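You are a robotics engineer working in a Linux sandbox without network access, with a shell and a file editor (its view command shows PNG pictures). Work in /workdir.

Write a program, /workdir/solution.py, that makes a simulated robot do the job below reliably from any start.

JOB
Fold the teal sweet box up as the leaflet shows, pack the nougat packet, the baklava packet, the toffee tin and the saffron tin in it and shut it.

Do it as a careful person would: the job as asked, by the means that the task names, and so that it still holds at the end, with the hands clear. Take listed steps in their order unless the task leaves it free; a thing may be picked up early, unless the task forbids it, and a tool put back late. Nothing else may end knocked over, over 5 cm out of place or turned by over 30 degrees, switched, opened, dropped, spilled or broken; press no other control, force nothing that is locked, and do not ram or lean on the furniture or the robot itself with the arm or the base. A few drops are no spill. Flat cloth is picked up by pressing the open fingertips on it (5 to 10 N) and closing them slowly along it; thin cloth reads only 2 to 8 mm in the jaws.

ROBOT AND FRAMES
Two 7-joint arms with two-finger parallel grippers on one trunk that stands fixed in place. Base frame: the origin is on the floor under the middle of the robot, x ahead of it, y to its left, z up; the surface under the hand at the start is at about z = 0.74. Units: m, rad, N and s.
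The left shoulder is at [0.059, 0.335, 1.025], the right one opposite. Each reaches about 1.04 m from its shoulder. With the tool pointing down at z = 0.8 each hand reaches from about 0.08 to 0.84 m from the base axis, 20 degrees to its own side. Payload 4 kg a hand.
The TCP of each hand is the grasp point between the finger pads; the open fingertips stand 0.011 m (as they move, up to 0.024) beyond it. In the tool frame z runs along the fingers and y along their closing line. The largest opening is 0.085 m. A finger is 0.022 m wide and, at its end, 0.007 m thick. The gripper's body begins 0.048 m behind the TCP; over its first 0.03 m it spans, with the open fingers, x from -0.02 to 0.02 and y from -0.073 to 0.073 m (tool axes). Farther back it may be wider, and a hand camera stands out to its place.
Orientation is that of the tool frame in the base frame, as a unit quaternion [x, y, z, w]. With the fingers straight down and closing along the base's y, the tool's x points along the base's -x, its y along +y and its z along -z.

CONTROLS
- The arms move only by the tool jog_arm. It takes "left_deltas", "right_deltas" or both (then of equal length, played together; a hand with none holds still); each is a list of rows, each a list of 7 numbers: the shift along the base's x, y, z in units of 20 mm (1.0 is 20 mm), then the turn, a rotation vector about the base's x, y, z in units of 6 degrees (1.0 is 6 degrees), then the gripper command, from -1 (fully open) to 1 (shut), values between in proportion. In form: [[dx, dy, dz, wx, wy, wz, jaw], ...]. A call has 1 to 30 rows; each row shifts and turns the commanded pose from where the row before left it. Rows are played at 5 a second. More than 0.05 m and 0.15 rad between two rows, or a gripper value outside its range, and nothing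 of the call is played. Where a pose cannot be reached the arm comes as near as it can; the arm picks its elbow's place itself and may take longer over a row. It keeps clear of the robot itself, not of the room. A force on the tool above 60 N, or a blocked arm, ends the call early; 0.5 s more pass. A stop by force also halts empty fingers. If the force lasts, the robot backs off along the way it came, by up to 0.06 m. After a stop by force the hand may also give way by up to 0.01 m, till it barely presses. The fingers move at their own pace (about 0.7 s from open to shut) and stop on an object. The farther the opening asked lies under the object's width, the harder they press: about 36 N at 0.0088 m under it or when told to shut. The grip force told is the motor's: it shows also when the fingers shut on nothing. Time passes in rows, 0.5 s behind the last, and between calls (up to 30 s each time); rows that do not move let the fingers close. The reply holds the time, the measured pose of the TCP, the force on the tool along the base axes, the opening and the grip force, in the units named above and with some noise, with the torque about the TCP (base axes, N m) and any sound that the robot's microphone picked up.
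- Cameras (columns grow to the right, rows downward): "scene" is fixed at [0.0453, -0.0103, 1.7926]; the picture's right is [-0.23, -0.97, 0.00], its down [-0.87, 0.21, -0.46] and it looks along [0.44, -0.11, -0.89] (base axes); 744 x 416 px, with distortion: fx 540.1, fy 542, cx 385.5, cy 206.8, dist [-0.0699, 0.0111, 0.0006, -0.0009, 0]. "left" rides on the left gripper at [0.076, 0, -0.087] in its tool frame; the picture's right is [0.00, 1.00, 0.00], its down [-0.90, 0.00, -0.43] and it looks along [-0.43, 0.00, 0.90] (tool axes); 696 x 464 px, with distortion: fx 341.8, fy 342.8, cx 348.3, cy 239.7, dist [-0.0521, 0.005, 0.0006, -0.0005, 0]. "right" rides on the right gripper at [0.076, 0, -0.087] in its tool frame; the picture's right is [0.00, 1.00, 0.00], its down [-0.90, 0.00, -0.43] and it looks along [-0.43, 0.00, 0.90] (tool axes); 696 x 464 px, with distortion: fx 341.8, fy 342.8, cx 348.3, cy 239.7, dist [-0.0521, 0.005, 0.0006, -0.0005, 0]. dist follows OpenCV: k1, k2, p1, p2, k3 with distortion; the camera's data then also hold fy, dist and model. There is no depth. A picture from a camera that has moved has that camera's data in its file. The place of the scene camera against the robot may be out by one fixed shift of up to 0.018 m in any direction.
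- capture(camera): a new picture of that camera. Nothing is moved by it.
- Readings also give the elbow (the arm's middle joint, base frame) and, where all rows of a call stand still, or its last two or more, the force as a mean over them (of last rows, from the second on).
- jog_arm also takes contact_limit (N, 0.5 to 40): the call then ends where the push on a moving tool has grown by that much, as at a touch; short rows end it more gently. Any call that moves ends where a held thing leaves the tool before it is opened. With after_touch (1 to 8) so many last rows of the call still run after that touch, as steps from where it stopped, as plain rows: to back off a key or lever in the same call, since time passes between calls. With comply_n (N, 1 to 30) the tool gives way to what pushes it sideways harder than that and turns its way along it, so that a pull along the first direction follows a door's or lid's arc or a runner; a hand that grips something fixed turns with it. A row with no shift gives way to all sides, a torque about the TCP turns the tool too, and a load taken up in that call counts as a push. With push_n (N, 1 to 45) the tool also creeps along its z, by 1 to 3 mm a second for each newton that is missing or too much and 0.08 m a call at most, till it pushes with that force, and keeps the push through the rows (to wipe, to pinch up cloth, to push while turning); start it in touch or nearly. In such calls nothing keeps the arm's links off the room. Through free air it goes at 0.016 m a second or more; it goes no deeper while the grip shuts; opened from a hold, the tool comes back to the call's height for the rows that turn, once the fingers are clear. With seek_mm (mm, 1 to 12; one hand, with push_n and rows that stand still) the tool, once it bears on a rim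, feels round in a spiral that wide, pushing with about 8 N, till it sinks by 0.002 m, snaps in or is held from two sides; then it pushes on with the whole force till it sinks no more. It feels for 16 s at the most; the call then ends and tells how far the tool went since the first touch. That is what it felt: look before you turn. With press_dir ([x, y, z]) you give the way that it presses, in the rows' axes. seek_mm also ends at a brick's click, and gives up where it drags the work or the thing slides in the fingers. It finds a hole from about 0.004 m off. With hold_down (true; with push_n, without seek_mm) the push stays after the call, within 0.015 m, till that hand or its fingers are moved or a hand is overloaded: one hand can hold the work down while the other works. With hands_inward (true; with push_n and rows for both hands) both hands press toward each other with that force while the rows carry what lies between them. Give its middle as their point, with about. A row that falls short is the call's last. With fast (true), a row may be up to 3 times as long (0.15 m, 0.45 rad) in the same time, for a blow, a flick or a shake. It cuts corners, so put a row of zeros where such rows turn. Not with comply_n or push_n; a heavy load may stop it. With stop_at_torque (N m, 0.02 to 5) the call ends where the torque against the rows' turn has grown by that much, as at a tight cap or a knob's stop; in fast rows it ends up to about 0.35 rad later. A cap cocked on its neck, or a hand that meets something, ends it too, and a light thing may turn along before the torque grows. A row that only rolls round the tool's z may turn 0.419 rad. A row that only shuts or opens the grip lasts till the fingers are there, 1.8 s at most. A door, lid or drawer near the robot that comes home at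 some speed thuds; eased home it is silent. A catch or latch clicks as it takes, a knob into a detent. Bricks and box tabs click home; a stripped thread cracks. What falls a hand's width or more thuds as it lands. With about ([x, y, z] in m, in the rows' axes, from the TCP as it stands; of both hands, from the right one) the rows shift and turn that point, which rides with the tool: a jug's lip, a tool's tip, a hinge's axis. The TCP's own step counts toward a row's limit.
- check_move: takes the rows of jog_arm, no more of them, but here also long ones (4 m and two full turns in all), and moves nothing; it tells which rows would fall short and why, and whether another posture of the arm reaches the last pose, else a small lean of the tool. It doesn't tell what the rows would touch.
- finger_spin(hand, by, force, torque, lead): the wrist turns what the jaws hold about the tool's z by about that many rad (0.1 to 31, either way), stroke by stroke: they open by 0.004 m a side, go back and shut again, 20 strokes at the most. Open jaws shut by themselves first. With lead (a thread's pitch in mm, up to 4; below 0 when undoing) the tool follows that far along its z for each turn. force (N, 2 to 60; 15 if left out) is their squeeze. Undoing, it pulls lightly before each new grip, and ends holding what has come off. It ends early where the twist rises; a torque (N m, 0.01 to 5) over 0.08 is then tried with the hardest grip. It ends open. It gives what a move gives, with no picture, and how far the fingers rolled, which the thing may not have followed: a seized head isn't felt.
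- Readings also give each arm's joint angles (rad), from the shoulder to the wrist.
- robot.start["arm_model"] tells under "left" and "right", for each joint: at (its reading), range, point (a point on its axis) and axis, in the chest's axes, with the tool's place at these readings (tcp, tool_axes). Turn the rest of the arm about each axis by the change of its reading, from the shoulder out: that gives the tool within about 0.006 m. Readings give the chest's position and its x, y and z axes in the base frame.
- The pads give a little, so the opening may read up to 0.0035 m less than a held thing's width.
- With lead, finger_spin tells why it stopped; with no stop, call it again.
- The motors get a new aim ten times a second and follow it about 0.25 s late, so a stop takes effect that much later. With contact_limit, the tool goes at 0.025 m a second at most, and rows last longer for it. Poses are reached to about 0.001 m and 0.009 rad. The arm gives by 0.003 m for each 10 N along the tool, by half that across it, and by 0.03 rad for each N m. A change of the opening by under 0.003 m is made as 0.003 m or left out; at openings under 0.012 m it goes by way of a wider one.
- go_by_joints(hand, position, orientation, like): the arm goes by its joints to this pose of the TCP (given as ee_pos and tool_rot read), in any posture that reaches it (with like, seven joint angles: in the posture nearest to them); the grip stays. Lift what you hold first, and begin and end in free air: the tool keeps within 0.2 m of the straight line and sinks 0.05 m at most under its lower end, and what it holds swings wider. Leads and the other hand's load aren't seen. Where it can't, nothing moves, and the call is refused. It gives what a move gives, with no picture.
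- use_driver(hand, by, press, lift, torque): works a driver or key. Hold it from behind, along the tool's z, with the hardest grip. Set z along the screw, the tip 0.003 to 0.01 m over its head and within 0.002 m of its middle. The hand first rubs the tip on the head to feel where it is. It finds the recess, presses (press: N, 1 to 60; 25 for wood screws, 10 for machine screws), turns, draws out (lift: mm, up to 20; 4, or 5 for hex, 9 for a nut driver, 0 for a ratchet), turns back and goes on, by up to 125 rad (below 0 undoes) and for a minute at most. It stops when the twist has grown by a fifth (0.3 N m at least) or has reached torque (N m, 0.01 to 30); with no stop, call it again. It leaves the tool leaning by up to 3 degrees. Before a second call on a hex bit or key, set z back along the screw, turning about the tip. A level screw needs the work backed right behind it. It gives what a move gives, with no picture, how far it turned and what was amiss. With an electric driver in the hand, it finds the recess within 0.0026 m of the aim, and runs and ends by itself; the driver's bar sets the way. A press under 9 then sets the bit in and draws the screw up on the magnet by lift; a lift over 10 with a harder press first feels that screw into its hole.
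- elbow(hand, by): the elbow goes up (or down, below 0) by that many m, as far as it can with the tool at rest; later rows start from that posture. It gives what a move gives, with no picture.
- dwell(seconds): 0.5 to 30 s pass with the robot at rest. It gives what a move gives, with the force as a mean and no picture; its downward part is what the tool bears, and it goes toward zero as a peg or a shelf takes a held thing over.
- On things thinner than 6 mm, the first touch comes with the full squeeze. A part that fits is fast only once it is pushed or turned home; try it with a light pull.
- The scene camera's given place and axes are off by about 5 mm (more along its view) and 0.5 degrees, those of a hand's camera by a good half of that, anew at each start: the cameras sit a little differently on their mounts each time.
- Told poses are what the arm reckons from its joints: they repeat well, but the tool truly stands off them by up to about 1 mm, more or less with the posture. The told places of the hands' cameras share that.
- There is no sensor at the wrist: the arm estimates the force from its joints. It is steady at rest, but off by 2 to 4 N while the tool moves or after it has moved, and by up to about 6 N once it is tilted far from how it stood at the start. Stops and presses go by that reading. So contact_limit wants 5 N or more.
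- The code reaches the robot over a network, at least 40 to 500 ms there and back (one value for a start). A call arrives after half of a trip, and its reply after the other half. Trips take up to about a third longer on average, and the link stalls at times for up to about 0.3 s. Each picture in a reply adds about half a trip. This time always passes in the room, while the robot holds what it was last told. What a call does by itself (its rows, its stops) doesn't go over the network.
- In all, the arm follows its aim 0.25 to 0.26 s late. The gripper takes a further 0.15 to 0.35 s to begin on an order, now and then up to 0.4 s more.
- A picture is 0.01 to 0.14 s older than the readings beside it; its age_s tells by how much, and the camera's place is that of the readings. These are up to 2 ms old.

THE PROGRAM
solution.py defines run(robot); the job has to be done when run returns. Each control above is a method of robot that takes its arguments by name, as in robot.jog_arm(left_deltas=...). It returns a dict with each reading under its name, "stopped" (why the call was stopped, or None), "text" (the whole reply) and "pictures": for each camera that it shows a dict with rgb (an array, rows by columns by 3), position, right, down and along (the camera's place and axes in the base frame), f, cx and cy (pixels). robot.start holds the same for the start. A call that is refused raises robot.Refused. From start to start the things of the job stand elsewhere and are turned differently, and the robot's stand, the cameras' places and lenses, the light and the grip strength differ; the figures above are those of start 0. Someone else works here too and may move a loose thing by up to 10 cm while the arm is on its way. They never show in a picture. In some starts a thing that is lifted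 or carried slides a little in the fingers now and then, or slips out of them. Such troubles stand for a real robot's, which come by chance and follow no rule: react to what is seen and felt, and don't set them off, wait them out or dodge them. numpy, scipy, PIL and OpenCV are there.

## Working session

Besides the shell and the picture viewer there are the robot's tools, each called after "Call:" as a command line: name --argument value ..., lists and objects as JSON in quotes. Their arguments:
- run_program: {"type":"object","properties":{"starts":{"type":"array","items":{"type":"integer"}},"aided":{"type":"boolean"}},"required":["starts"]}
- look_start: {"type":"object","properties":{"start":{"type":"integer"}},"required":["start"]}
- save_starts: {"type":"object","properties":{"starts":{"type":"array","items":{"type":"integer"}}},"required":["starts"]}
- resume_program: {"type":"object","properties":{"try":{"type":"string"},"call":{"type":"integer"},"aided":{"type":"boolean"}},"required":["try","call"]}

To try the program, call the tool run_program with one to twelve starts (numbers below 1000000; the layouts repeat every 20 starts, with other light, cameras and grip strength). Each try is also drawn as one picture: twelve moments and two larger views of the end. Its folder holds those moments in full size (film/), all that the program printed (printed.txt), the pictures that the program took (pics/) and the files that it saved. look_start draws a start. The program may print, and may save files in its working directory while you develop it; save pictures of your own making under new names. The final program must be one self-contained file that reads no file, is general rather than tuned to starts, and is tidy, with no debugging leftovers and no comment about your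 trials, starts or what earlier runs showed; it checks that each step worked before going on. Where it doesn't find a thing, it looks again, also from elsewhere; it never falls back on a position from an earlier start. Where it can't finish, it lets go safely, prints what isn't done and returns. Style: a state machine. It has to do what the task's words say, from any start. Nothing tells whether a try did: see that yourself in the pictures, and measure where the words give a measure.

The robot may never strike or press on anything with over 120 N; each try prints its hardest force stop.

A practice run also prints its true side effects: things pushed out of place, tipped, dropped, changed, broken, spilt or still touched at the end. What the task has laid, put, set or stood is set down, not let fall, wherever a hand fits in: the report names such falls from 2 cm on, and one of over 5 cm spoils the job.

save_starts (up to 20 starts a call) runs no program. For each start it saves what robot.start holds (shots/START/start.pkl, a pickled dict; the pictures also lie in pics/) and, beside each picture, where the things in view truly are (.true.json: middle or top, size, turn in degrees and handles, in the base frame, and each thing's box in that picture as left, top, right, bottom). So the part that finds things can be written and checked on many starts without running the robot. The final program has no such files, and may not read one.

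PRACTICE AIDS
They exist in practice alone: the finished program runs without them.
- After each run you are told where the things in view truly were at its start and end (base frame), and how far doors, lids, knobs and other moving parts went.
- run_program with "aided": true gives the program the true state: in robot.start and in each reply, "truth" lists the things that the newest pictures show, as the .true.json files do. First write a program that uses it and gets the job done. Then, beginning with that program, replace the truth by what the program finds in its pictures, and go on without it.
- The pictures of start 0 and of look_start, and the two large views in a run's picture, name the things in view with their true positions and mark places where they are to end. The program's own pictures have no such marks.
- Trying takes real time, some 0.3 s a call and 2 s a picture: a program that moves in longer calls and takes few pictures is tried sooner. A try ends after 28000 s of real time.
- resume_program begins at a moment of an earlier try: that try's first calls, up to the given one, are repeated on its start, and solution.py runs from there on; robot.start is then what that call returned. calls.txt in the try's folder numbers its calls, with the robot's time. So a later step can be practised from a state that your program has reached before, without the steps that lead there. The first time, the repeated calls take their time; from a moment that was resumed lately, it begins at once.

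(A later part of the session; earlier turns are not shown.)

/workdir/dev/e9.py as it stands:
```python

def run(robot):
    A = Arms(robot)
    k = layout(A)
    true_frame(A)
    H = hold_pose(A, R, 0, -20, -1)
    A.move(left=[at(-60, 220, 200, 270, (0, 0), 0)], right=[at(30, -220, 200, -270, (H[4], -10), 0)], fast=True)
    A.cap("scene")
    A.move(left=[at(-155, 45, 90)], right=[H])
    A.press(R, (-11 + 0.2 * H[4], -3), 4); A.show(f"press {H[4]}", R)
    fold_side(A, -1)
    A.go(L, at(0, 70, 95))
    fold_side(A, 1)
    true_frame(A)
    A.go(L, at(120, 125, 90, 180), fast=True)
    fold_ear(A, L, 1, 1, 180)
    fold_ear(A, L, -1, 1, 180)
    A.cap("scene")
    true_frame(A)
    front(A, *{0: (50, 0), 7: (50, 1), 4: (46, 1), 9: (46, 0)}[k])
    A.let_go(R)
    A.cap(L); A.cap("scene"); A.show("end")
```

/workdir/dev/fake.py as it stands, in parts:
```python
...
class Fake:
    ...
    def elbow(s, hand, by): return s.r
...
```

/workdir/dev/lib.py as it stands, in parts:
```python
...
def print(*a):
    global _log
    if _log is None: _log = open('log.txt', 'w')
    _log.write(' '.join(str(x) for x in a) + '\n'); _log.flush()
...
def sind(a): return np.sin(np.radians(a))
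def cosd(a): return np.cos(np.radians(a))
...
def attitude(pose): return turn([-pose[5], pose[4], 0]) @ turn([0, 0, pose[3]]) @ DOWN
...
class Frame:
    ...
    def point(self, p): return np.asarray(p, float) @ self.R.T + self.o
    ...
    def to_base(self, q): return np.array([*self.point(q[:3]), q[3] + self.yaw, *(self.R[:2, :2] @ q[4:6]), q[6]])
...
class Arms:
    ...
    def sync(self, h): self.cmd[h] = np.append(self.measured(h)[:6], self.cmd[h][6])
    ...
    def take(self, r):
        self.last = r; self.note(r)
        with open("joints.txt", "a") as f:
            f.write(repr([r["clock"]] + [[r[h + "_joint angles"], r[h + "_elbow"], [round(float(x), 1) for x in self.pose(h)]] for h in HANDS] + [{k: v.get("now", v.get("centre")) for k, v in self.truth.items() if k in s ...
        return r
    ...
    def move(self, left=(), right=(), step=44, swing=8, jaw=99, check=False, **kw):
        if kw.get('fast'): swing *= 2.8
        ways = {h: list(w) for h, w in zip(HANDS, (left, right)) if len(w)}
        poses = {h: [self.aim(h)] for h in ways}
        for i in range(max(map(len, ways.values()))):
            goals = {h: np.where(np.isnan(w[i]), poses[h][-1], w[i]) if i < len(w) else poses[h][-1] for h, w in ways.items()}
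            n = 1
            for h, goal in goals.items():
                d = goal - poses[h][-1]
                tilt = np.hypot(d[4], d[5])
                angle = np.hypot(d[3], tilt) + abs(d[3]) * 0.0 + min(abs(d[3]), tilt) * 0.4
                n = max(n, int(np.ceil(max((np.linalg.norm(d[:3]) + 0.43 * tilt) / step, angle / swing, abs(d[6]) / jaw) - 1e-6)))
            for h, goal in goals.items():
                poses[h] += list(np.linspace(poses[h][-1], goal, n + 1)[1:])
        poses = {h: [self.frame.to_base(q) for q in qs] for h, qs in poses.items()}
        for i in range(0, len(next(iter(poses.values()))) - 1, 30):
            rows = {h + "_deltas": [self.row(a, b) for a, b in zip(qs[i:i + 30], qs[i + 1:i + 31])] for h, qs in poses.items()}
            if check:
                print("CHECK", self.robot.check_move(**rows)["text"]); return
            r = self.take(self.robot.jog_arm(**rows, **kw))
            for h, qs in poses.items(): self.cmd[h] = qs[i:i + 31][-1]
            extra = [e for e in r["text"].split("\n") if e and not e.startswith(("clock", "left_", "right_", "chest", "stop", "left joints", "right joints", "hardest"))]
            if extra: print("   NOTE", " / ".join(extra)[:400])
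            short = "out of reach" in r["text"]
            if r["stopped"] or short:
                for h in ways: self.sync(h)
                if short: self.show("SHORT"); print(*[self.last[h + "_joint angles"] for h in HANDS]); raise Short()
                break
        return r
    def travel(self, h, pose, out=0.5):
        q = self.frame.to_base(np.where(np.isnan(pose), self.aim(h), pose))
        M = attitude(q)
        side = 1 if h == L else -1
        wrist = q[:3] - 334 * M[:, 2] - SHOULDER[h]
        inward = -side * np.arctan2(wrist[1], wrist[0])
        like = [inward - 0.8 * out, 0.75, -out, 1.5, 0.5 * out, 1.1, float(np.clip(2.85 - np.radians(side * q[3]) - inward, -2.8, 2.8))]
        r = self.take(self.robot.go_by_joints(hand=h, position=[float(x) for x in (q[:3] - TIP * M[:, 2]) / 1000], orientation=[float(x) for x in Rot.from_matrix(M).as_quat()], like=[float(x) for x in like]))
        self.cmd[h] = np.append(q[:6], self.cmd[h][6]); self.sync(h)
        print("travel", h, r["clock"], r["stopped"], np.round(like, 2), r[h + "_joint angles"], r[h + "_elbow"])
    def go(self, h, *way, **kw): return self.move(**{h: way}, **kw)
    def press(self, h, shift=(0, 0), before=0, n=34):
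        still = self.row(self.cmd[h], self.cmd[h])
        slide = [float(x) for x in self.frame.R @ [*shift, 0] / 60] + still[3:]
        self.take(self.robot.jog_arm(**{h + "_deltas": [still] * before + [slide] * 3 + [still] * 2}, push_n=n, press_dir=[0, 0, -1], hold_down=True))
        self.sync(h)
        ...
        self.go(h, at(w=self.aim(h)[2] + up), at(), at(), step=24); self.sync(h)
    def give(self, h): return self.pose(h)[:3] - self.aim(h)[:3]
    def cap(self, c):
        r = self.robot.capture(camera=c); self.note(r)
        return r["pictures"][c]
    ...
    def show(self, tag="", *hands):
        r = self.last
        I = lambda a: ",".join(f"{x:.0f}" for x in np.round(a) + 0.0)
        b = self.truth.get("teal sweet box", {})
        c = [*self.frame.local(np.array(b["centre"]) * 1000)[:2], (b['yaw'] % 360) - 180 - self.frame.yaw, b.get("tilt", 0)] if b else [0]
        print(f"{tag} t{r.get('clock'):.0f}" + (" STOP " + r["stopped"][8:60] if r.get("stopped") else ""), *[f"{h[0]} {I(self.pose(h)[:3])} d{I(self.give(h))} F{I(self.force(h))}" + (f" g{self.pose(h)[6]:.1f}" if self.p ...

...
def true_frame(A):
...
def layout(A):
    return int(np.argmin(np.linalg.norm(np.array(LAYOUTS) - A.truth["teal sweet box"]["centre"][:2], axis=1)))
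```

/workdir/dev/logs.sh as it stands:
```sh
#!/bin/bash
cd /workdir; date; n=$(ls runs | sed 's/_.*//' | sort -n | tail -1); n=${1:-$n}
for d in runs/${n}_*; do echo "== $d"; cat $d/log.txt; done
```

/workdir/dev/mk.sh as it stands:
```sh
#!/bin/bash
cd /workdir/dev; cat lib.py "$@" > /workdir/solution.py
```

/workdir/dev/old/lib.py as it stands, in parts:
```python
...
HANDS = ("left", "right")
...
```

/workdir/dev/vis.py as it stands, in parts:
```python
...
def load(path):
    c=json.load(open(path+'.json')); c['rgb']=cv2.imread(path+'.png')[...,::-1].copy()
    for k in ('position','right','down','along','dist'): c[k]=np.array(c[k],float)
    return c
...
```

Call:
run_program --starts '[0,4,13]' --aided true

```text
start 0: the program ran to its end; ended at 107 s after 68 calls; force stops 0; side effects: none; picture: runs/013_start0/film.png
truly, at the start (base frame, m): teal sweet box middle [0.493, -0.027, 0.745], turned 178.0 degrees; nougat packet middle [0.588, 0.276, 0.754], turned -2.0 degrees; teal sweet box inside top [0.493, -0.029, 0.747], turned 178.0 degrees; baklava packet middle [0.361, -0.489, 0.753], turned -121.0 degrees; toffee tin middle [0.412, 0.365, 0.749], turned 15.0 degrees; saffron tin middle [0.612, -0.437, 0.753], turned -107.0 degrees; teal sweet box inner wall middle [0.498, 0.143, 0.745], turned to 0.0 degrees (shut 90.0, open 0.0); teal sweet box wall top middle [0.497, 0.116, 0.745], turned to -0.0 degrees (shut 90.0, open 0.0); teal sweet box front wall middle [0.496, 0.089, 0.745], turned to -0.0 degrees (shut 90.0, open 0.0); teal sweet box left front ear middle [0.617, 0.086, 0.745], turned to -0.0 degrees (shut 90.0, open 0.0); teal sweet box right front ear middle [0.376, 0.094, 0.745], turned to -0.0 degrees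 (shut 90.0, open 0.0); teal sweet box lid middle [0.486, -0.253, 0.745], turned to 0.0 degrees (shut 90.0, open 0.0); teal sweet box back wall middle [0.489, -0.143, 0.745], turned to -0.0 degrees (shut 90.0, open 0.0); teal sweet box left lid wing middle [0.596, -0.26, 0.745], turned to 0.0 degrees (shut 90.0, open 0.0); teal sweet box right lid wing middle [0.375, -0.253, 0.745], turned to 0.0 degrees (shut 90.0, open 0.0); teal sweet box lid flap middle [0.482, -0.359, 0.745], turned to 0.0 degrees (shut 90.0, open 0.0)
truly, at the end (base frame, m): teal sweet box middle [0.495, -0.027, 0.745], turned 178.0 degrees; nougat packet middle [0.589, 0.276, 0.754], turned -2.0 degrees; teal sweet box inside top [0.495, -0.028, 0.747], turned 178.0 degrees; toffee tin middle [0.412, 0.365, 0.749], turned 15.0 degrees; grey work mat middle [0.492, -0.087, 0.742], turned -92.0 degrees; teal sweet box right side middle [0.375, -0.023, 0.746], turned to 0.6 degrees (shut 90.0, open 0.0); teal sweet box back wall middle [0.491, -0.142, 0.746], turned to 0.0 degrees (shut 90.0, open 0.0); teal sweet box right front ear middle [0.379, 0.095, 0.746], turned to 0.0 degrees (shut 90.0, open 0.0); teal sweet box left side middle [0.616, -0.031, 0.746], turned to 0.0 degrees (shut 90.0, open 0.0); teal sweet box left back ear middle [0.612, -0.146, 0.746], turned to 0.1 degrees (shut 90.0, open 0.0); teal sweet box right back ear middle [0.371, -0.138, 0.746], turned to 0.2 degrees (shut 90.0, open 0.0); teal sweet box front wall middle [0.499, 0.089, 0.745], turned to 0.0 degrees (shut 90.0, open 0.0); teal sweet box wall top middle [0.5, 0.116, 0.745], turned to -0.0 degrees (shut 90.0, open 0.0); teal sweet box left front ear middle [0.62, 0.087, 0.746], turned to -0.0 degrees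 (shut 90.0, open 0.0); teal sweet box lid middle [0.488, -0.253, 0.746], turned to -0.1 degrees (shut 90.0, open 0.0); teal sweet box inner wall middle [0.501, 0.143, 0.745], turned to -0.0 degrees (shut 90.0, open 0.0)
truly, parts that move: teal sweet box inner wall turns from 90 (shut) to 0 (open) degrees: 0 at the start, 0 to 0 on the way, -0 at the end; teal sweet box wall top turns from 90 (shut) to 0 (open) degrees: -0 at the start, -0 to -0 on the way, -0 at the end; teal sweet box front wall turns from 90 (shut) to 0 (open) degrees: -0 at the start, -0 to -0 on the way, 0 at the end; teal sweet box left front ear turns from 90 (shut) to 0 (open) degrees: -0 at the start, -0 to -0 on the way, -0 at the end; teal sweet box right front ear turns from 90 (shut) to 0 (open) degrees: -0 at the start, -0 to -0 on the way, 0 at the end; teal sweet box lid turns from 90 (shut) to 0 (open) degrees: 0 at the start, -0.1 to 0 on the way, -0.1 at the end; teal sweet box back wall turns from 90 (shut) to 0 (open) degrees: -0 at the start, -0 to 0.1 on the way, 0 at the end; teal sweet box left lid wing turns from 90 (shut) to 0 (open) degrees: 0 at the start, 0 to 0 on the way, 0 at the end

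start 4: the program ran to its end; ended at 114 s after 68 calls; force stops 0; side effects: none; picture: runs/013_start4/film.png
truly, at the start (base frame, m): teal sweet box middle [0.447, 0.043, 0.745], turned 180.0 degrees; nougat packet middle [0.382, 0.391, 0.753], turned -159.0 degrees; teal sweet box inside top [0.447, 0.042, 0.747], turned 180.0 degrees; baklava packet middle [0.491, -0.435, 0.752], turned 58.0 degrees; toffee tin middle [0.503, 0.393, 0.752], turned -148.0 degrees; saffron tin middle [0.401, -0.362, 0.753], turned 63.0 degrees; teal sweet box lid middle [0.446, -0.183, 0.745], turned to 0.0 degrees (shut 90.0, open 0.0); teal sweet box left lid wing middle [0.557, -0.187, 0.745], turned to 0.0 degrees (shut 90.0, open 0.0); teal sweet box lid flap middle [0.446, -0.289, 0.745], turned to 0.0 degrees (shut 90.0, open 0.0); teal sweet box wall top middle [0.448, 0.186, 0.745], turned to -0.0 degrees (shut 90.0, open 0.0); teal sweet box inner wall middle [0.448, 0.213, 0.745], turned to 0.0 degrees (shut 90.0, open 0.0); teal sweet box front wall middle [0.448, 0.159, 0.745], turned to -0.0 degrees (shut 90.0, open 0.0); teal sweet box right front ear middle [0.327, 0.161, 0.745], turned to -0.0 degrees (shut 90.0, open 0.0); teal sweet box back wall middle [0.447, -0.073, 0.745], turned to -0.0 degrees (shut 90.0, open 0.0); teal sweet box right lid wing middle [0.335, -0.186, 0.745], turned to 0.0 degrees (shut 90.0, open 0.0); teal sweet box left back ear middle [0.567, -0.073, 0.745], turned to 0.0 degrees (shut 90.0, open 0.0)
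truly, at the end (base frame, m): teal sweet box middle [0.45, 0.045, 0.745], turned 179.0 degrees; nougat packet middle [0.383, 0.391, 0.753], turned -159.0 degrees; teal sweet box inside top [0.45, 0.043, 0.747], turned 179.0 degrees; baklava packet middle [0.491, -0.435, 0.752], turned 57.0 degrees; toffee tin middle [0.504, 0.394, 0.752], turned -147.0 degrees; grey work mat middle [0.448, -0.016, 0.742], turned -90.0 degrees; teal sweet box right side middle [0.33, 0.046, 0.746], turned to 0.4 degrees (shut 90.0, open 0.0); teal sweet box back wall middle [0.449, -0.071, 0.746], turned to 0.0 degrees (shut 90.0, open 0.0); teal sweet box right front ear middle [0.331, 0.164, 0.746], turned to 0.0 degrees (shut 90.0, open 0.0); teal sweet box left side middle [0.571, 0.043, 0.746], turned to 0.0 degrees (shut 90.0, open 0.0); teal sweet box left back ear middle [0.569, -0.072, 0.746], turned to 0.1 degrees (shut 90.0, open 0.0); teal sweet box right back ear middle [0.328, -0.069, 0.746], turned to 0.2 degrees (shut 90.0, open 0.0); teal sweet box front wall middle [0.452, 0.16, 0.745], turned to 0.0 degrees (shut 90.0, open 0.0); teal sweet box wall top middle [0.452, 0.188, 0.745], turned to -0.0 degrees (shut 90.0, open 0.0); teal sweet box lid middle [0.447, -0.182, 0.746], turned to -0.1 degrees (shut 90.0, open 0.0); teal sweet box left front ear middle [0.572, 0.16, 0.746], turned to -0.0 degrees (shut 90.0, open 0.0)
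truly, parts that move: teal sweet box lid turns from 90 (shut) to 0 (open) degrees: 0 at the start, -0.1 to 0 on the way, -0.1 at the end; teal sweet box left lid wing turns from 90 (shut) to 0 (open) degrees: 0 at the start, 0 to 0 on the way, 0 at the end; teal sweet box lid flap turns from 90 (shut) to 0 (open) degrees: 0 at the start, 0 to 0 on the way, 0 at the end; teal sweet box wall top turns from 90 (shut) to 0 (open) degrees: -0 at the start, -0 to -0 on the way, -0 at the end; teal sweet box inner wall turns from 90 (shut) to 0 (open) degrees: 0 at the start, 0 to 0 on the way, -0 at the end; teal sweet box front wall turns from 90 (shut) to 0 (open) degrees: -0 at the start, -0 to -0 on the way, 0 at the end; teal sweet box right front ear turns from 90 (shut) to 0 (open) degrees: -0 at the start, -0 to -0 on the way, 0 at the end; teal sweet box back wall turns from 90 (shut) to 0 (open) degrees: -0 at the start, -0 to 0.1 on the way, 0 at the end

start 13: the program crashed; ended at 13 s after 5 calls; force stops 0; side effects: none; picture: runs/013_start13/film.png
truly, at the start (base frame, m): teal sweet box middle [0.633, 0.126, 0.745], turned -180.0 degrees; nougat packet middle [0.52, 0.397, 0.754], turned 27.0 degrees; teal sweet box inside top [0.633, 0.124, 0.747], turned -180.0 degrees; baklava packet middle [0.497, -0.254, 0.754], turned 56.0 degrees; toffee tin middle [0.681, 0.43, 0.753], turned 101.0 degrees; saffron tin middle [0.61, -0.3, 0.753], turned 15.0 degrees; teal sweet box right lid wing middle [0.524, -0.104, 0.745], turned to 0.0 degrees (shut 90.0, open 0.0); teal sweet box right front ear middle [0.512, 0.243, 0.745], turned to -0.0 degrees (shut 90.0, open 0.0); teal sweet box inner wall middle [0.632, 0.296, 0.745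], turned to 0.0 degrees (shut 90.0, open 0.0); teal sweet box right back ear middle [0.513, 0.01, 0.745], turned to 0.0 degrees (shut 90.0, open 0.0); teal sweet box wall top middle [0.632, 0.269, 0.745], turned to -0.0 degrees (shut 90.0, open 0.0); teal sweet box front wall middle [0.632, 0.242, 0.745], turned to -0.0 degrees (shut 90.0, open 0.0); teal sweet box lid middle [0.635, -0.1, 0.745], turned to 0.0 degrees (shut 90.0, open 0.0); teal sweet box lid flap middle [0.636, -0.206, 0.745], turned to 0.0 degrees (shut 90.0, open 0.0); teal sweet box back wall middle [0.634, 0.01, 0.745], turned to -0.0 degrees (shut 90.0, open 0.0); teal sweet box right side middle [0.512, 0.125, 0.745], turned to 0.0 degrees (shut 90.0, open 0.0)
truly, at the end (base frame, m): teal sweet box middle [0.633, 0.126, 0.745], turned -180.0 degrees; nougat packet middle [0.52, 0.397, 0.754], turned 27.0 degrees; teal sweet box inside top [0.633, 0.124, 0.747], turned -180.0 degrees; baklava packet middle [0.497, -0.254, 0.754], turned 56.0 degrees; toffee tin middle [0.681, 0.43, 0.753], turned 101.0 degrees; saffron tin middle [0.61, -0.3, 0.753], turned 15.0 degrees; grey work mat middle [0.634, 0.066, 0.742], turned -90.0 degrees; teal sweet box back wall middle [0.634, 0.01, 0.745], turned to -0.0 degrees (shut 90.0, open 0.0); teal sweet box left side middle [0.754, 0.127, 0.745], turned to 0.0 degrees (shut 90.0, open 0.0); teal sweet box left front ear middle [0.753, 0.244, 0.745], turned to -0.0 degrees (shut 90.0, open 0.0); teal sweet box right side middle [0.512, 0.125, 0.745], turned to 0.0 degrees (shut 90.0, open 0.0); teal sweet box right back ear middle [0.513, 0.01, 0.745], turned to 0.0 degrees (shut 90.0, open 0.0); teal sweet box front wall middle [0.632, 0.242,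 0.745], turned to -0.0 degrees (shut 90.0, open 0.0); teal sweet box left back ear middle [0.754, 0.012, 0.745], turned to 0.0 degrees (shut 90.0, open 0.0); teal sweet box wall top middle [0.632, 0.269, 0.745], turned to -0.0 degrees (shut 90.0, open 0.0); teal sweet box right front ear middle [0.512, 0.243, 0.745], turned to -0.0 degrees (shut 90.0, open 0.0)
truly, parts that move: teal sweet box right lid wing turns from 90 (shut) to 0 (open) degrees: 0 at the start, 0 to 0 on the way, 0 at the end; teal sweet box right front ear turns from 90 (shut) to 0 (open) degrees: -0 at the start, -0 to -0 on the way, -0 at the end; teal sweet box inner wall turns from 90 (shut) to 0 (open) degrees: 0 at the start, 0 to 0 on the way, 0 at the end; teal sweet box right back ear turns from 90 (shut) to 0 (open) degrees: 0 at the start, 0 to 0 on the way, 0 at the end; teal sweet box wall top turns from 90 (shut) to 0 (open) degrees: -0 at the start, -0 to -0 on the way, -0 at the end; teal sweet box front wall turns from 90 (shut) to 0 (open) degrees: -0 at the start, -0 to -0 on the way, -0 at the end; teal sweet box lid turns from 90 (shut) to 0 (open) degrees: 0 at the start, 0 to 0 on the way, 0 at the end; teal sweet box lid flap turns from 90 (shut) to 0 (open) degrees: 0 at the start, 0 to 0 on the way, 0 at the end
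Traceback (most recent call last):
  File "solution.py", line 278, in run
    A.move(left=[at(s * 155, 45, 60, 270)], right=[H])
    ~~~~~~^^^^^^^^^^^^^^^^^^^^^^^^^^^^^^^^^^^^^^^^^^^^
  File "solution.py", line 97, in move
    if short: self.show("SHORT"); print(*[self.last[h + "_joint angles"] for h in HANDS]); raise Short()
                                                                                           ^^^^^^^^^^^^^
<run_path>.Short
```

```bash
cd /workdir; dev/logs.sh | cut -c1-160
```

```text
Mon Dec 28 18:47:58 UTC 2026
== runs/013_start0
press 16.0 t15 r 0,-20,7 d0,0,0 F-4,0,34  
True
back 0 4 z0 -0.1 True
  n8 c0 dz0: 9.4 z8.3 give5.0 F4 tilt0.5 
  n15 c0 dz0: 8.8 z7.3 give8.7 F8 tilt0.8 
  n15 c1 dz0: 10.8 z9.1 give8.0 F8 tilt0.8 
  n15 c0 dz0.7: 0.0 z10.8 give0.4 F-1 tilt-0.2 
back 0 0 z0 0.2 True
  n8 c0 dz0: 0.5 z10.2 give0.4 F0 tilt0.1 
  n15 c0 dz0: 8.7 z6.9 give7.6 F9 tilt1.1 
  n15 c1 dz0: 10.3 z8.7 give6.9 F9 tilt1.0 
  n15 c0 dz0.7: 0.0 z9.7 give0.0 F-2 tilt0.1 
back 0 -5 z0 -0.1 False
  n8 c0 dz0: -0.0 z10.3 give0.0 F0 tilt-0.0 
  n15 c0 dz0: 0.0 z9.4 give-0.1 F-2 tilt-0.0 
  n15 c1 dz0: -0.0 z12.0 give0.0 F-2 tilt-0.1 
  n15 c0 dz0.7: -0.0 z9.6 give0.3 F-1 tilt-0.1 
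pad 80 -6 z0 0.9 True
  n8 c0 dz0: 0.5 z9.7 give-0.2 F-2 tilt-0.0 
  n15 c0 dz0: 9.2 z6.4 give6.6 F8 tilt0.6 
  n15 c1 dz0: 11.3 z9.0 give6.1 F7 tilt0.6 
  n15 c0 dz0.7: -0.0 z9.7 give0.5 F-0 tilt-0.1 
side 0 0 z0 0.0 True
  n8 c0 dz0: 1.1 z10.3 give-0.6 F-1 tilt0.3 
  n15 c0 dz0: 8.8 z6.8 give7.4 F9 tilt1.3 
  n15 c1 dz0: 9.9 z8.6 give6.9 F8 tilt1.3 
  n15 c0 dz0.7: 9.0 z7.8 give7.2 F8 tilt1.2 
side 0 6 z0 -0.0 True
  n8 c0 dz0: 0.8 z10.4 give0.1 F-1 tilt0.2 
  n15 c0 dz0: 9.1 z7.7 give7.4 F9 tilt1.1 
  n15 c1 dz0: 9.6 z9.2 give7.0 F7 tilt1.0 
  n15 c0 dz0.7: 8.7 z7.7 give7.2 F6 tilt1.0 
end t106 l -161,45,60 d-1,0,0 F3,1,0 r 3,-20,7 d2,0,0 F-1,1,33  box2,0,0,0
== runs/013_start13
   NOTE left hand out of reach, approached as far as the arm can: row 8 (row 8: joint 4 at its end (1 is at the shoulder); short by 0.021 m and 0.052 rad)
SHORT t13 l 140,56,68 d0,0,0 F0,1,1 r 1,-20,9 d0,0,0 F-1,0,1  
[0.213, 1.379, 0.545, 0.047, -0.545, 1.716, -1.721] [0.66, 1.011, 0.276, 1.257, -0.848, 0.681, -1.496]
== runs/013_start4
press 16.0 t15 r 0,-20,6 d0,0,0 F-3,-5,32  
True
back 0 4 z0 -0.9 True
  n8 c0 dz0: 9.9 z8.4 give5.4 F8 tilt0.7 
  n15 c0 dz0: 9.1 z7.4 give8.7 F12 tilt1.2 
  n15 c1 dz0: 11.0 z9.4 give8.2 F11 tilt1.0 
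  n15 c0 dz0.7: 0.0 z10.8 give0.9 F1 tilt0.1 
back 0 0 z0 -0.7 True
  n8 c0 dz0: 0.3 z10.1 give-0.1 F1 tilt-0.1 
  n15 c0 dz0: 9.8 z8.1 give7.4 F12 tilt0.9 
  n15 c1 dz0: 11.3 z9.4 give7.0 F9 tilt0.8 
  n15 c0 dz0.7: 0.0 z10.4 give0.5 F1 tilt-0.1 
back 0 -5 z0 -0.9 False
  n8 c0 dz0: -0.0 z10.9 give0.7 F1 tilt-0.2 
  n15 c0 dz0: -0.0 z9.7 give0.7 F1 tilt-0.2 
  n15 c1 dz0: 0.0 z11.5 give0.2 F1 tilt-0.2 
  n15 c0 dz0.7: 0.0 z10.8 give0.7 F1 tilt-0.2 
pad 80 -6 z0 -0.3 True
  n8 c0 dz0: 0.3 z9.8 give-0.1 F-0 tilt-0.2 
  n15 c0 dz0: 9.6 z7.2 give6.1 F10 tilt0.5 
  n15 c1 dz0: 11.9 z9.3 give5.6 F10 tilt0.4 
  n15 c0 dz0.7: 10.7 z8.6 give5.8 F10 tilt0.4 
side 0 0 z0 -0.6 True
  n8 c0 dz0: 0.4 z10.4 give-1.2 F1 tilt-0.2 
  n15 c0 dz0: 8.8 z7.2 give7.1 F12 tilt0.8 
  n15 c1 dz0: 10.0 z8.9 give6.9 F9 tilt0.8 
  n15 c0 dz0.7: 9.3 z8.0 give7.0 F12 tilt0.8 
side 0 6 z0 -0.5 True
  n8 c0 dz0: 0.7 z9.8 give-0.1 F0 tilt0.1 
  n15 c0 dz0: 9.0 z7.3 give7.4 F10 tilt1.0 
  n15 c1 dz0: 10.7 z9.2 give6.9 F9 tilt1.0 
  n15 c0 dz0.7: 0.4 z10.1 give0.5 F1 tilt0.2 
end t113 l -160,46,60 d0,1,0 F-1,0,-1 r 2,-19,6 d3,1,0 F0,-3,33  box3,2,-1,0
```

```bash
cd /workdir
python3 - <<'E'
import json, numpy as np
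for k in range(20):
    tr={}
    for c in ('scene','left','right'):
        j=json.load(open(f'shots/{k}/pics/000_{c}.true.json'))
        for t in (j if isinstance(j,list) else j.get('things',j.get('truth'))): tr[t['name']]=t
    b=tr.get('teal sweet box')
    o=np.array(b['centre']); a=np.radians(b['yaw']%360-180); Rm=np.array([[np.cos(a),-np.sin(a)],[np.sin(a),np.cos(a)]])
    s=f"{k:2d} {o[0]:.3f} {o[1]:6.3f} z{o[2]} "
    for n in ('nougat packet','toffee tin','baklava packet','saffron tin','box leaflet'):
        t=tr.get(n)
        if t: 
            p=(np.array(t['centre'][:2])-o[:2])@Rm*1000; s+=f" {n[:3]}({p[0]:4.0f},{p[1]:4.0f},{(t['yaw']+90)%180-90:3.0f},t{t.get('tilt',0)})"
            if 'leaf' in n and k==4: print(t)
    print(s, [n for n in tr if not n.startswith(('teal','nougat','toffee','baklava','saffron','box leaflet','grey'))])
print(tr.get('grey work mat'))
E
```

```text
 0 0.493 -0.027 z0.745  nou(  84, 306, -2,t0) tof( -95, 389, 15,t0) bak(-116,-466, 59,t4) saf( 133,-406, 73,t0) []
 1 0.609 -0.049 z0.745  nou(  45, 351,-11,t5) tof(-171, 221,-81,t10) bak( -46,-415, 33,t0) saf( 132,-356, 77,t0) []
 2 0.506  0.046 z0.745  nou( 118, 344,  2,t7) tof(-126, 284, 50,t0) bak(-133,-395, 83,t0) saf( 129,-422, 72,t0) []
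 3 0.461  0.033 z0.745  nou(  67, 368, 55,t3) tof( -33, 235, 12,t0) bak(-103,-436,-55,t0) saf(  99,-440,-78,t0) []
 4 0.447  0.043 z0.745  nou( -65, 348, 21,t4) tof(  56, 350, 32,t5) bak(  44,-478, 58,t3) saf( -46,-405, 63,t0) []
 5 0.649  0.129 z0.745  nou( -67, 413, 36,t0) tof(  66, 306, 42,t0) bak( -12,-507,  9,t0) saf(  30,-410,-64,t0) []
 6 0.462  0.139 z0.745  nou( -20, 384, 88,t0) tof(-160, 206, 12,t0) bak( 138,-365, 48,t0) saf(-159,-400, 19,t0) []
 7 0.656  0.044 z0.745  nou( -98, 345,-37,t4) tof(  64, 237, 48,t0) bak(-163,-430,-66,t0) saf( -77,-435,-74,t0) []
 8 0.565 -0.034 z0.745  nou(-107, 406, 52,t0) tof( 111, 298,-12,t0) bak( 116,-458,-10,t6) saf(  12,-462,-13,t6) []
 9 0.493  0.194 z0.745  nou( -45, 287,-38,t0) tof( 130, 281, 85,t0) bak(-126,-435, 37,t0) saf(  64,-534, 74,t0) []
10 0.586  0.065 z0.745  nou( 138, 228, 70,t0) tof( -52, 344,-78,t6) bak(-136,-413,-30,t0) saf( 133,-372,-47,t0) []
11 0.561  0.018 z0.745  nou(-175, 218,-83,t8) tof(  64, 342,-49,t7) bak(-158,-365, 40,t0) saf(  26,-472,-27,t5) []
12 0.604 -0.018 z0.745  nou(  67, 259,  7,t0) tof(  76, 346, 65,t6) bak(-154,-444, 76,t0) saf( 130,-383,-64,t0) []
13 0.633  0.126 z0.745  nou(-113, 271, 27,t0) tof(  48, 304,-79,t0) bak(-136,-380, 56,t0) saf( -23,-426, 15,t0) []
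14 0.601  0.048 z0.745  nou(-117, 348,-20,t4) tof(-100, 236,  1,t0) bak(  24,-443,-80,t0) saf( 108,-427,-86,t0) []
15 0.534  0.099 z0.745  nou(-126, 263, 73,t0) tof(  21, 437,-66,t0) bak( -34,-465,  5,t6) saf( 132,-418,  0,t0) []
16 0.589  0.002 z0.745  nou(-102, 305,-20,t0) tof(  -2, 263,  5,t0) bak(-124,-435, 29,t0) saf(  23,-464,-41,t6) []
17 0.498 -0.003 z0.745  nou(  51, 366,-80,t3) tof( -78, 306, 52,t0) bak( 126,-423, 40,t0) saf( -80,-465,-12,t6) []
18 0.506  0.130 z0.745  nou( -22, 345,-14,t5) tof( -87, 240, 25,t0) bak(-166,-434, 57,t0) saf( 105,-514, 81,t0) []
19 0.559 -0.014 z0.745  nou(-146, 209,-13,t0) tof(-114, 340,-48,t7) bak(  91,-481,-65,t3) saf( -86,-518,-57,t0) []
None
```

```bash
cd /workdir/dev; cp st.py old/st2.py; cp lib.py old/lib2.py; mv e7.py e8.py e9.py e10.py e11.py old/; python3 - <<'E'
s=open('lib.py').read()
i=s.index('    def travel('); j=s.index('    def go(self')
s=s[:i]+s[j:]
i=s.index('    def press('); j=s.index('    def give(')
s=s[:i]+s[j:]
s=s.replace("                for h in ways: self.sync(h)","                for h in HANDS if r['stopped'] else ways: self.sync(h)")
s=s.replace('"hardest"))]','"hardest", "elbow"))]')
open('lib.py','w').write(s)
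E
cat > st.py <<'E'

SHOULDER = {L: np.array([59, 335, 1025]), R: np.array([59, -335, 1025])}
UP = np.array([0, 0, 1.0])
STILL = at()
def shift(u=0, v=0, w=0, gap=0): return at(u, v, w, 0, (0, 0), gap)
def stretch(A, h, pose):
    q = A.frame.to_base(at(*pose[:3], 0, pose[4:6], 0))
    return np.linalg.norm(q[:3] - 334 * attitude(q)[:, 2] - SHOULDER[h])
def reachable(A, h, pose, most=720, least=300, upto=0):
    pose = pose.copy()
    while stretch(A, h, pose) > most and pose[4] > -40: pose[4] -= 1
    while stretch(A, h, pose) < least and pose[4] < upto: pose[4] += 1
    return pose
def compliance(A, h, pose):
    dx, dy = (A.frame.point(pose[:3]) - SHOULDER[h])[:2] / 1000
    return np.array([[0.58, 0, 0.5 * dx], [0, 0.58, 0.4 * dy], [0.5 * dx, 0.4 * dy, 0.3 + dx * dx + dy * dy]])
def loaded(A, h, pose, force):
    """The aim that leaves the tip at pose under this force on it."""
    return np.concatenate([pose[:3] - compliance(A, h, pose) @ force, pose[3:]])

class Hold:
    """A shut hand that presses a panel on the mat."""
    def __init__(self, A, h, u, v, lean):
        self.A, self.h = A, h
        side = 1 if h == L else -1
        self.pose = reachable(A, h, at(u, v, 0, side * 270, (-8, side * lean), 0), least=480, upto=8)
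        self.pose[2] = 3 + 11 * sind(lean) + 6 * abs(sind(self.pose[4]))
        self.n = min(32, 22.5 / compliance(A, h, self.pose)[2, 2])
    def above(self, w=80): return self.pose + shift(w=w)
    def against(self, push=(0, 0)): return loaded(self.A, self.h, self.pose, np.array([*push, self.n]))

class Edge:
    """Poses of a fingertip about a crease: d is how far its leading face stands outside the crease."""
    def __init__(self, A, h, crease, out, length, spin, half, overhang=5):
        self.A, self.h, self.length, self.spin = A, h, length, spin
        self.out, self.crease = np.array([*out, 0], float), np.array([*crease, 0], float)
        self.lean = reachable(A, h, at(*(self.crease + self.out * (length + half + 6)), spin, -self.out[:2] * overhang))[4:6]
        tilt = -np.dot(self.lean, out)
        self.half = half * cosd(tilt) + 3 * np.tan(np.radians(tilt))
        self.crease[2] = half * sind(tilt)
    def at(self, d, w): return at(*(self.crease + self.out * (d + self.half) + UP * w), self.spin, self.lean, 0)
    def arc(self, a, push, down=0):
        along, across = self.out * cosd(a) + UP * sind(a), UP * cosd(a) - self.out * sind(a)
        return loaded(self.A, self.h, self.at(self.length * cosd(a), self.length * sind(a)), push * along - min(2, a / 6) * across + down * UP)

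def lift_edge(A, edge, hold, tag, push=13):
    h, n = edge.h, edge.length
    for attempt in range(3):
        A.move(**{h: [edge.at(n + 5, 50), edge.at(n + 5, 9), edge.at(n + 5, -3), STILL], hold.h: [hold.against(), STILL, hold.against(-5 * edge.out[:2])]})
        z0 = A.pose(h)[2] - edge.crease[2]
        edge.crease[2] += z0
        A.go(h, edge.arc(0, 0, 3), edge.arc(0, push / 2, 3), edge.arc(0, push, 2), *[edge.arc(a, push) for a in (4, 9, 15, 22)])
        A.show(f"{tag} lean{edge.lean} z0 {z0:.1f} give {A.give(h) @ edge.out:.1f}")
        if A.give(h) @ edge.out > 3: return True
        A.go(h, at(w=40))
    return False

def fold_side(A, s, hold):
    e = Edge(A, L, (s * 96.5, 52), (s, 0), 47, 180, 11)
    lift_edge(A, e, hold, f"side{s}")
    A.go(L, e.arc(32, 12), e.arc(43, 10), e.arc(55, 7), e.at(12, 34), e.at(-5, 29), e.at(-17, 26), e.at(-26, 25)); A.show(" over", L)
    A.go(L, e.at(-3, 45), e.at(16, 85))

def ear_pose(A, h, s, e, a, spin0, w=None, r=42):
    off = 12
    u = 100 - r * sind(a) + off * cosd(a) + 14 * max(0, 1 - a / 30)
    v = 88 + r * cosd(a) + off * sind(a)
    return reachable(A, h, at(s * u, e * v, 9 + 8 * sind(a) if w is None else w, spin0 + s * e * a * 0.45, (s * 12 * cosd(a), e * (16 + 4 * sind(a))), 0))

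def fold_ear(A, h, s, e, spin0, most=145):
    p = ear_pose(A, h, s, e, 0, spin0); p[0] += s * 4; p = reachable(A, h, p)
    A.go(h, p + shift(w=75), p, *[ear_pose(A, h, s, e, a, spin0) for a in (0, 20, 45, 70, 95, 120, most)], step=30); A.show(f"ear{s}{e}", h)
    A.go(h, ear_pose(A, h, s, e, 105, spin0), ear_pose(A, h, s, e, 70, spin0), at(v=e * 125, w=85, spin=spin0 + s * e * 20))

def finger_pose(u, v, w, lean, g):
    """The left hand's pose that has the inner finger's pad end at (v, w)."""
    d = 57.1 - np.sqrt(57.1 ** 2 - max(g / 2 - 4.9, 0) ** 2)
    return at(u, v + g / 2 * cosd(lean) - d * sind(lean), w - g / 2 * sind(lean) - d * cosd(lean), lean=(0, lean), gap=g)

def pinch_side(A, s, v, press):
    p = at(s * 96.5, v, 18, -270, (0, -20), 0)
    while stretch(A, R, p) > 712 and p[5] > -40: p[5] -= 1
    wide = p + shift(s * 16, gap=44)
    A.go(R, wide + shift(0, -20, 65), wide)
    A.go(R, p + shift(s * 2, gap=9), p, STILL, STILL, loaded(A, R, p, press * UP), jaw=12); A.show(f"pinch {s} {p[5]}")
    return p

def release_side(A, p):
    A.go(R, p, p + shift(gap=22), STILL, STILL, p + shift(0, -15, 65, 22))

def front(A, U, hold):
    h = L
    e = Edge(A, L, (U, 143), (0, 1), 50, 180, 6)
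    lift_edge(A, e, hold, "front", 11)
    A.go(h, e.arc(33, 10), e.arc(45, 9), e.arc(58, 7), e.at(12, 42), e.at(2, 42)); A.show(" crease", h)
    way = lambda *pts: [at(U, v, z, lean=(0, l)) for v, z, l in pts]
    A.go(h, *way((180, 44, 5), (200, 22, 15), (196, 6, 25))); A.show(" out", h)
    A.go(h, *way((165, 6, 38), (141, 7, 40)), step=16); A.show(" under", h)
    A.go(h, *way((124, 13, 42), (114, 24, 42), (102, 33, 38)), step=16); A.show(" up", h)
    A.move(left=way((135, 30, 35), (160, 35, 30), (165, 62, 30)), right=[STILL, STILL, hold.above(70)]); A.show(" rest", h)
    p = pinch_side(A, -1, -25, 8)
    A.go(h, *way((120, 76, 30), (96, 81, 30)), step=16); A.show(" raise")
    for v, z, l, g in ((72, 80, 25, 15), (60, 71, 17, 30), (55, 60, 8, 42)):
        A.go(h, finger_pose(U, v, z, l, g), step=8, jaw=6); A.show(f" hook{l}", h)
    A.cap(L)
    release_side(A, p); A.show("near free", h)
    p = pinch_side(A, 1, -55, 0)
    A.cap(L)
    for v, z, gap in ((53, 46, 41), (56, 30, 38), (66, 18, 27.5), (79, 12, 14)):
        A.go(h, finger_pose(U, v, z, 0, gap), step=6, jaw=4); A.show(f" bite{gap}", h)
        if gap in (38, 14): A.cap(L)
    A.go(h, at(v=88.2, gap=0), STILL, STILL, STILL); A.show(f" shut {A.last['left_gripper_force']}", h)
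    A.cap(L)
    release_side(A, p)
    A.go(h, at(gap=30), STILL, STILL, at(w=90)); A.show("free", h)
E
cat > e12.py <<'E'

def run(robot):
    A = Arms(robot)
    k = layout(A)
    true_frame(A)
    hold = Hold(A, R, 0, -22, 24)
    A.move(left=[at(-100, 170, 170, 180, (0, 0), 0)], right=[hold.above(110) + shift(v=-60)], fast=True)
    A.take(robot.elbow(hand=R, by=0.3))
    A.cap("scene")
    A.move(left=[at(-160, 52, 80)], right=[hold.above(10)])
    fold_side(A, -1, hold)
    A.go(L, at(0, 85, 95))
    fold_side(A, 1, hold)
    true_frame(A)
    A.move(left=[at(120, 125, 90, 180)], right=[hold.against()])
    fold_ear(A, L, 1, 1, 180)
    fold_ear(A, L, -1, 1, 180)
    A.cap("scene")
    true_frame(A)
    front(A, 20 if k == 3 else 0, hold)
    A.cap(L); A.cap("scene"); A.show("end")
E
./mk.sh st.py e12.py; python3 fake.py 0 4 5 7 3 2>&1 | tail -5
```

```text
0 ok 103.9 60
4 ok 103.9 60
5 ok 103.9 60
7 ok 104.4 60
3 ok 103.9 60
```

```bash
cd /workdir/dev; sed -i 's/right=\[hold.above(10)\])/right=[hold.above(12), hold.above(0)])/' e12.py; ./mk.sh st.py e12.py; python3 fake.py 0 4 5 7 3 2>&1 | tail -5
```

```text
0 ok 103.9 60
4 ok 103.9 60
5 ok 103.9 60
7 ok 104.4 60
3 ok 103.9 60
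```

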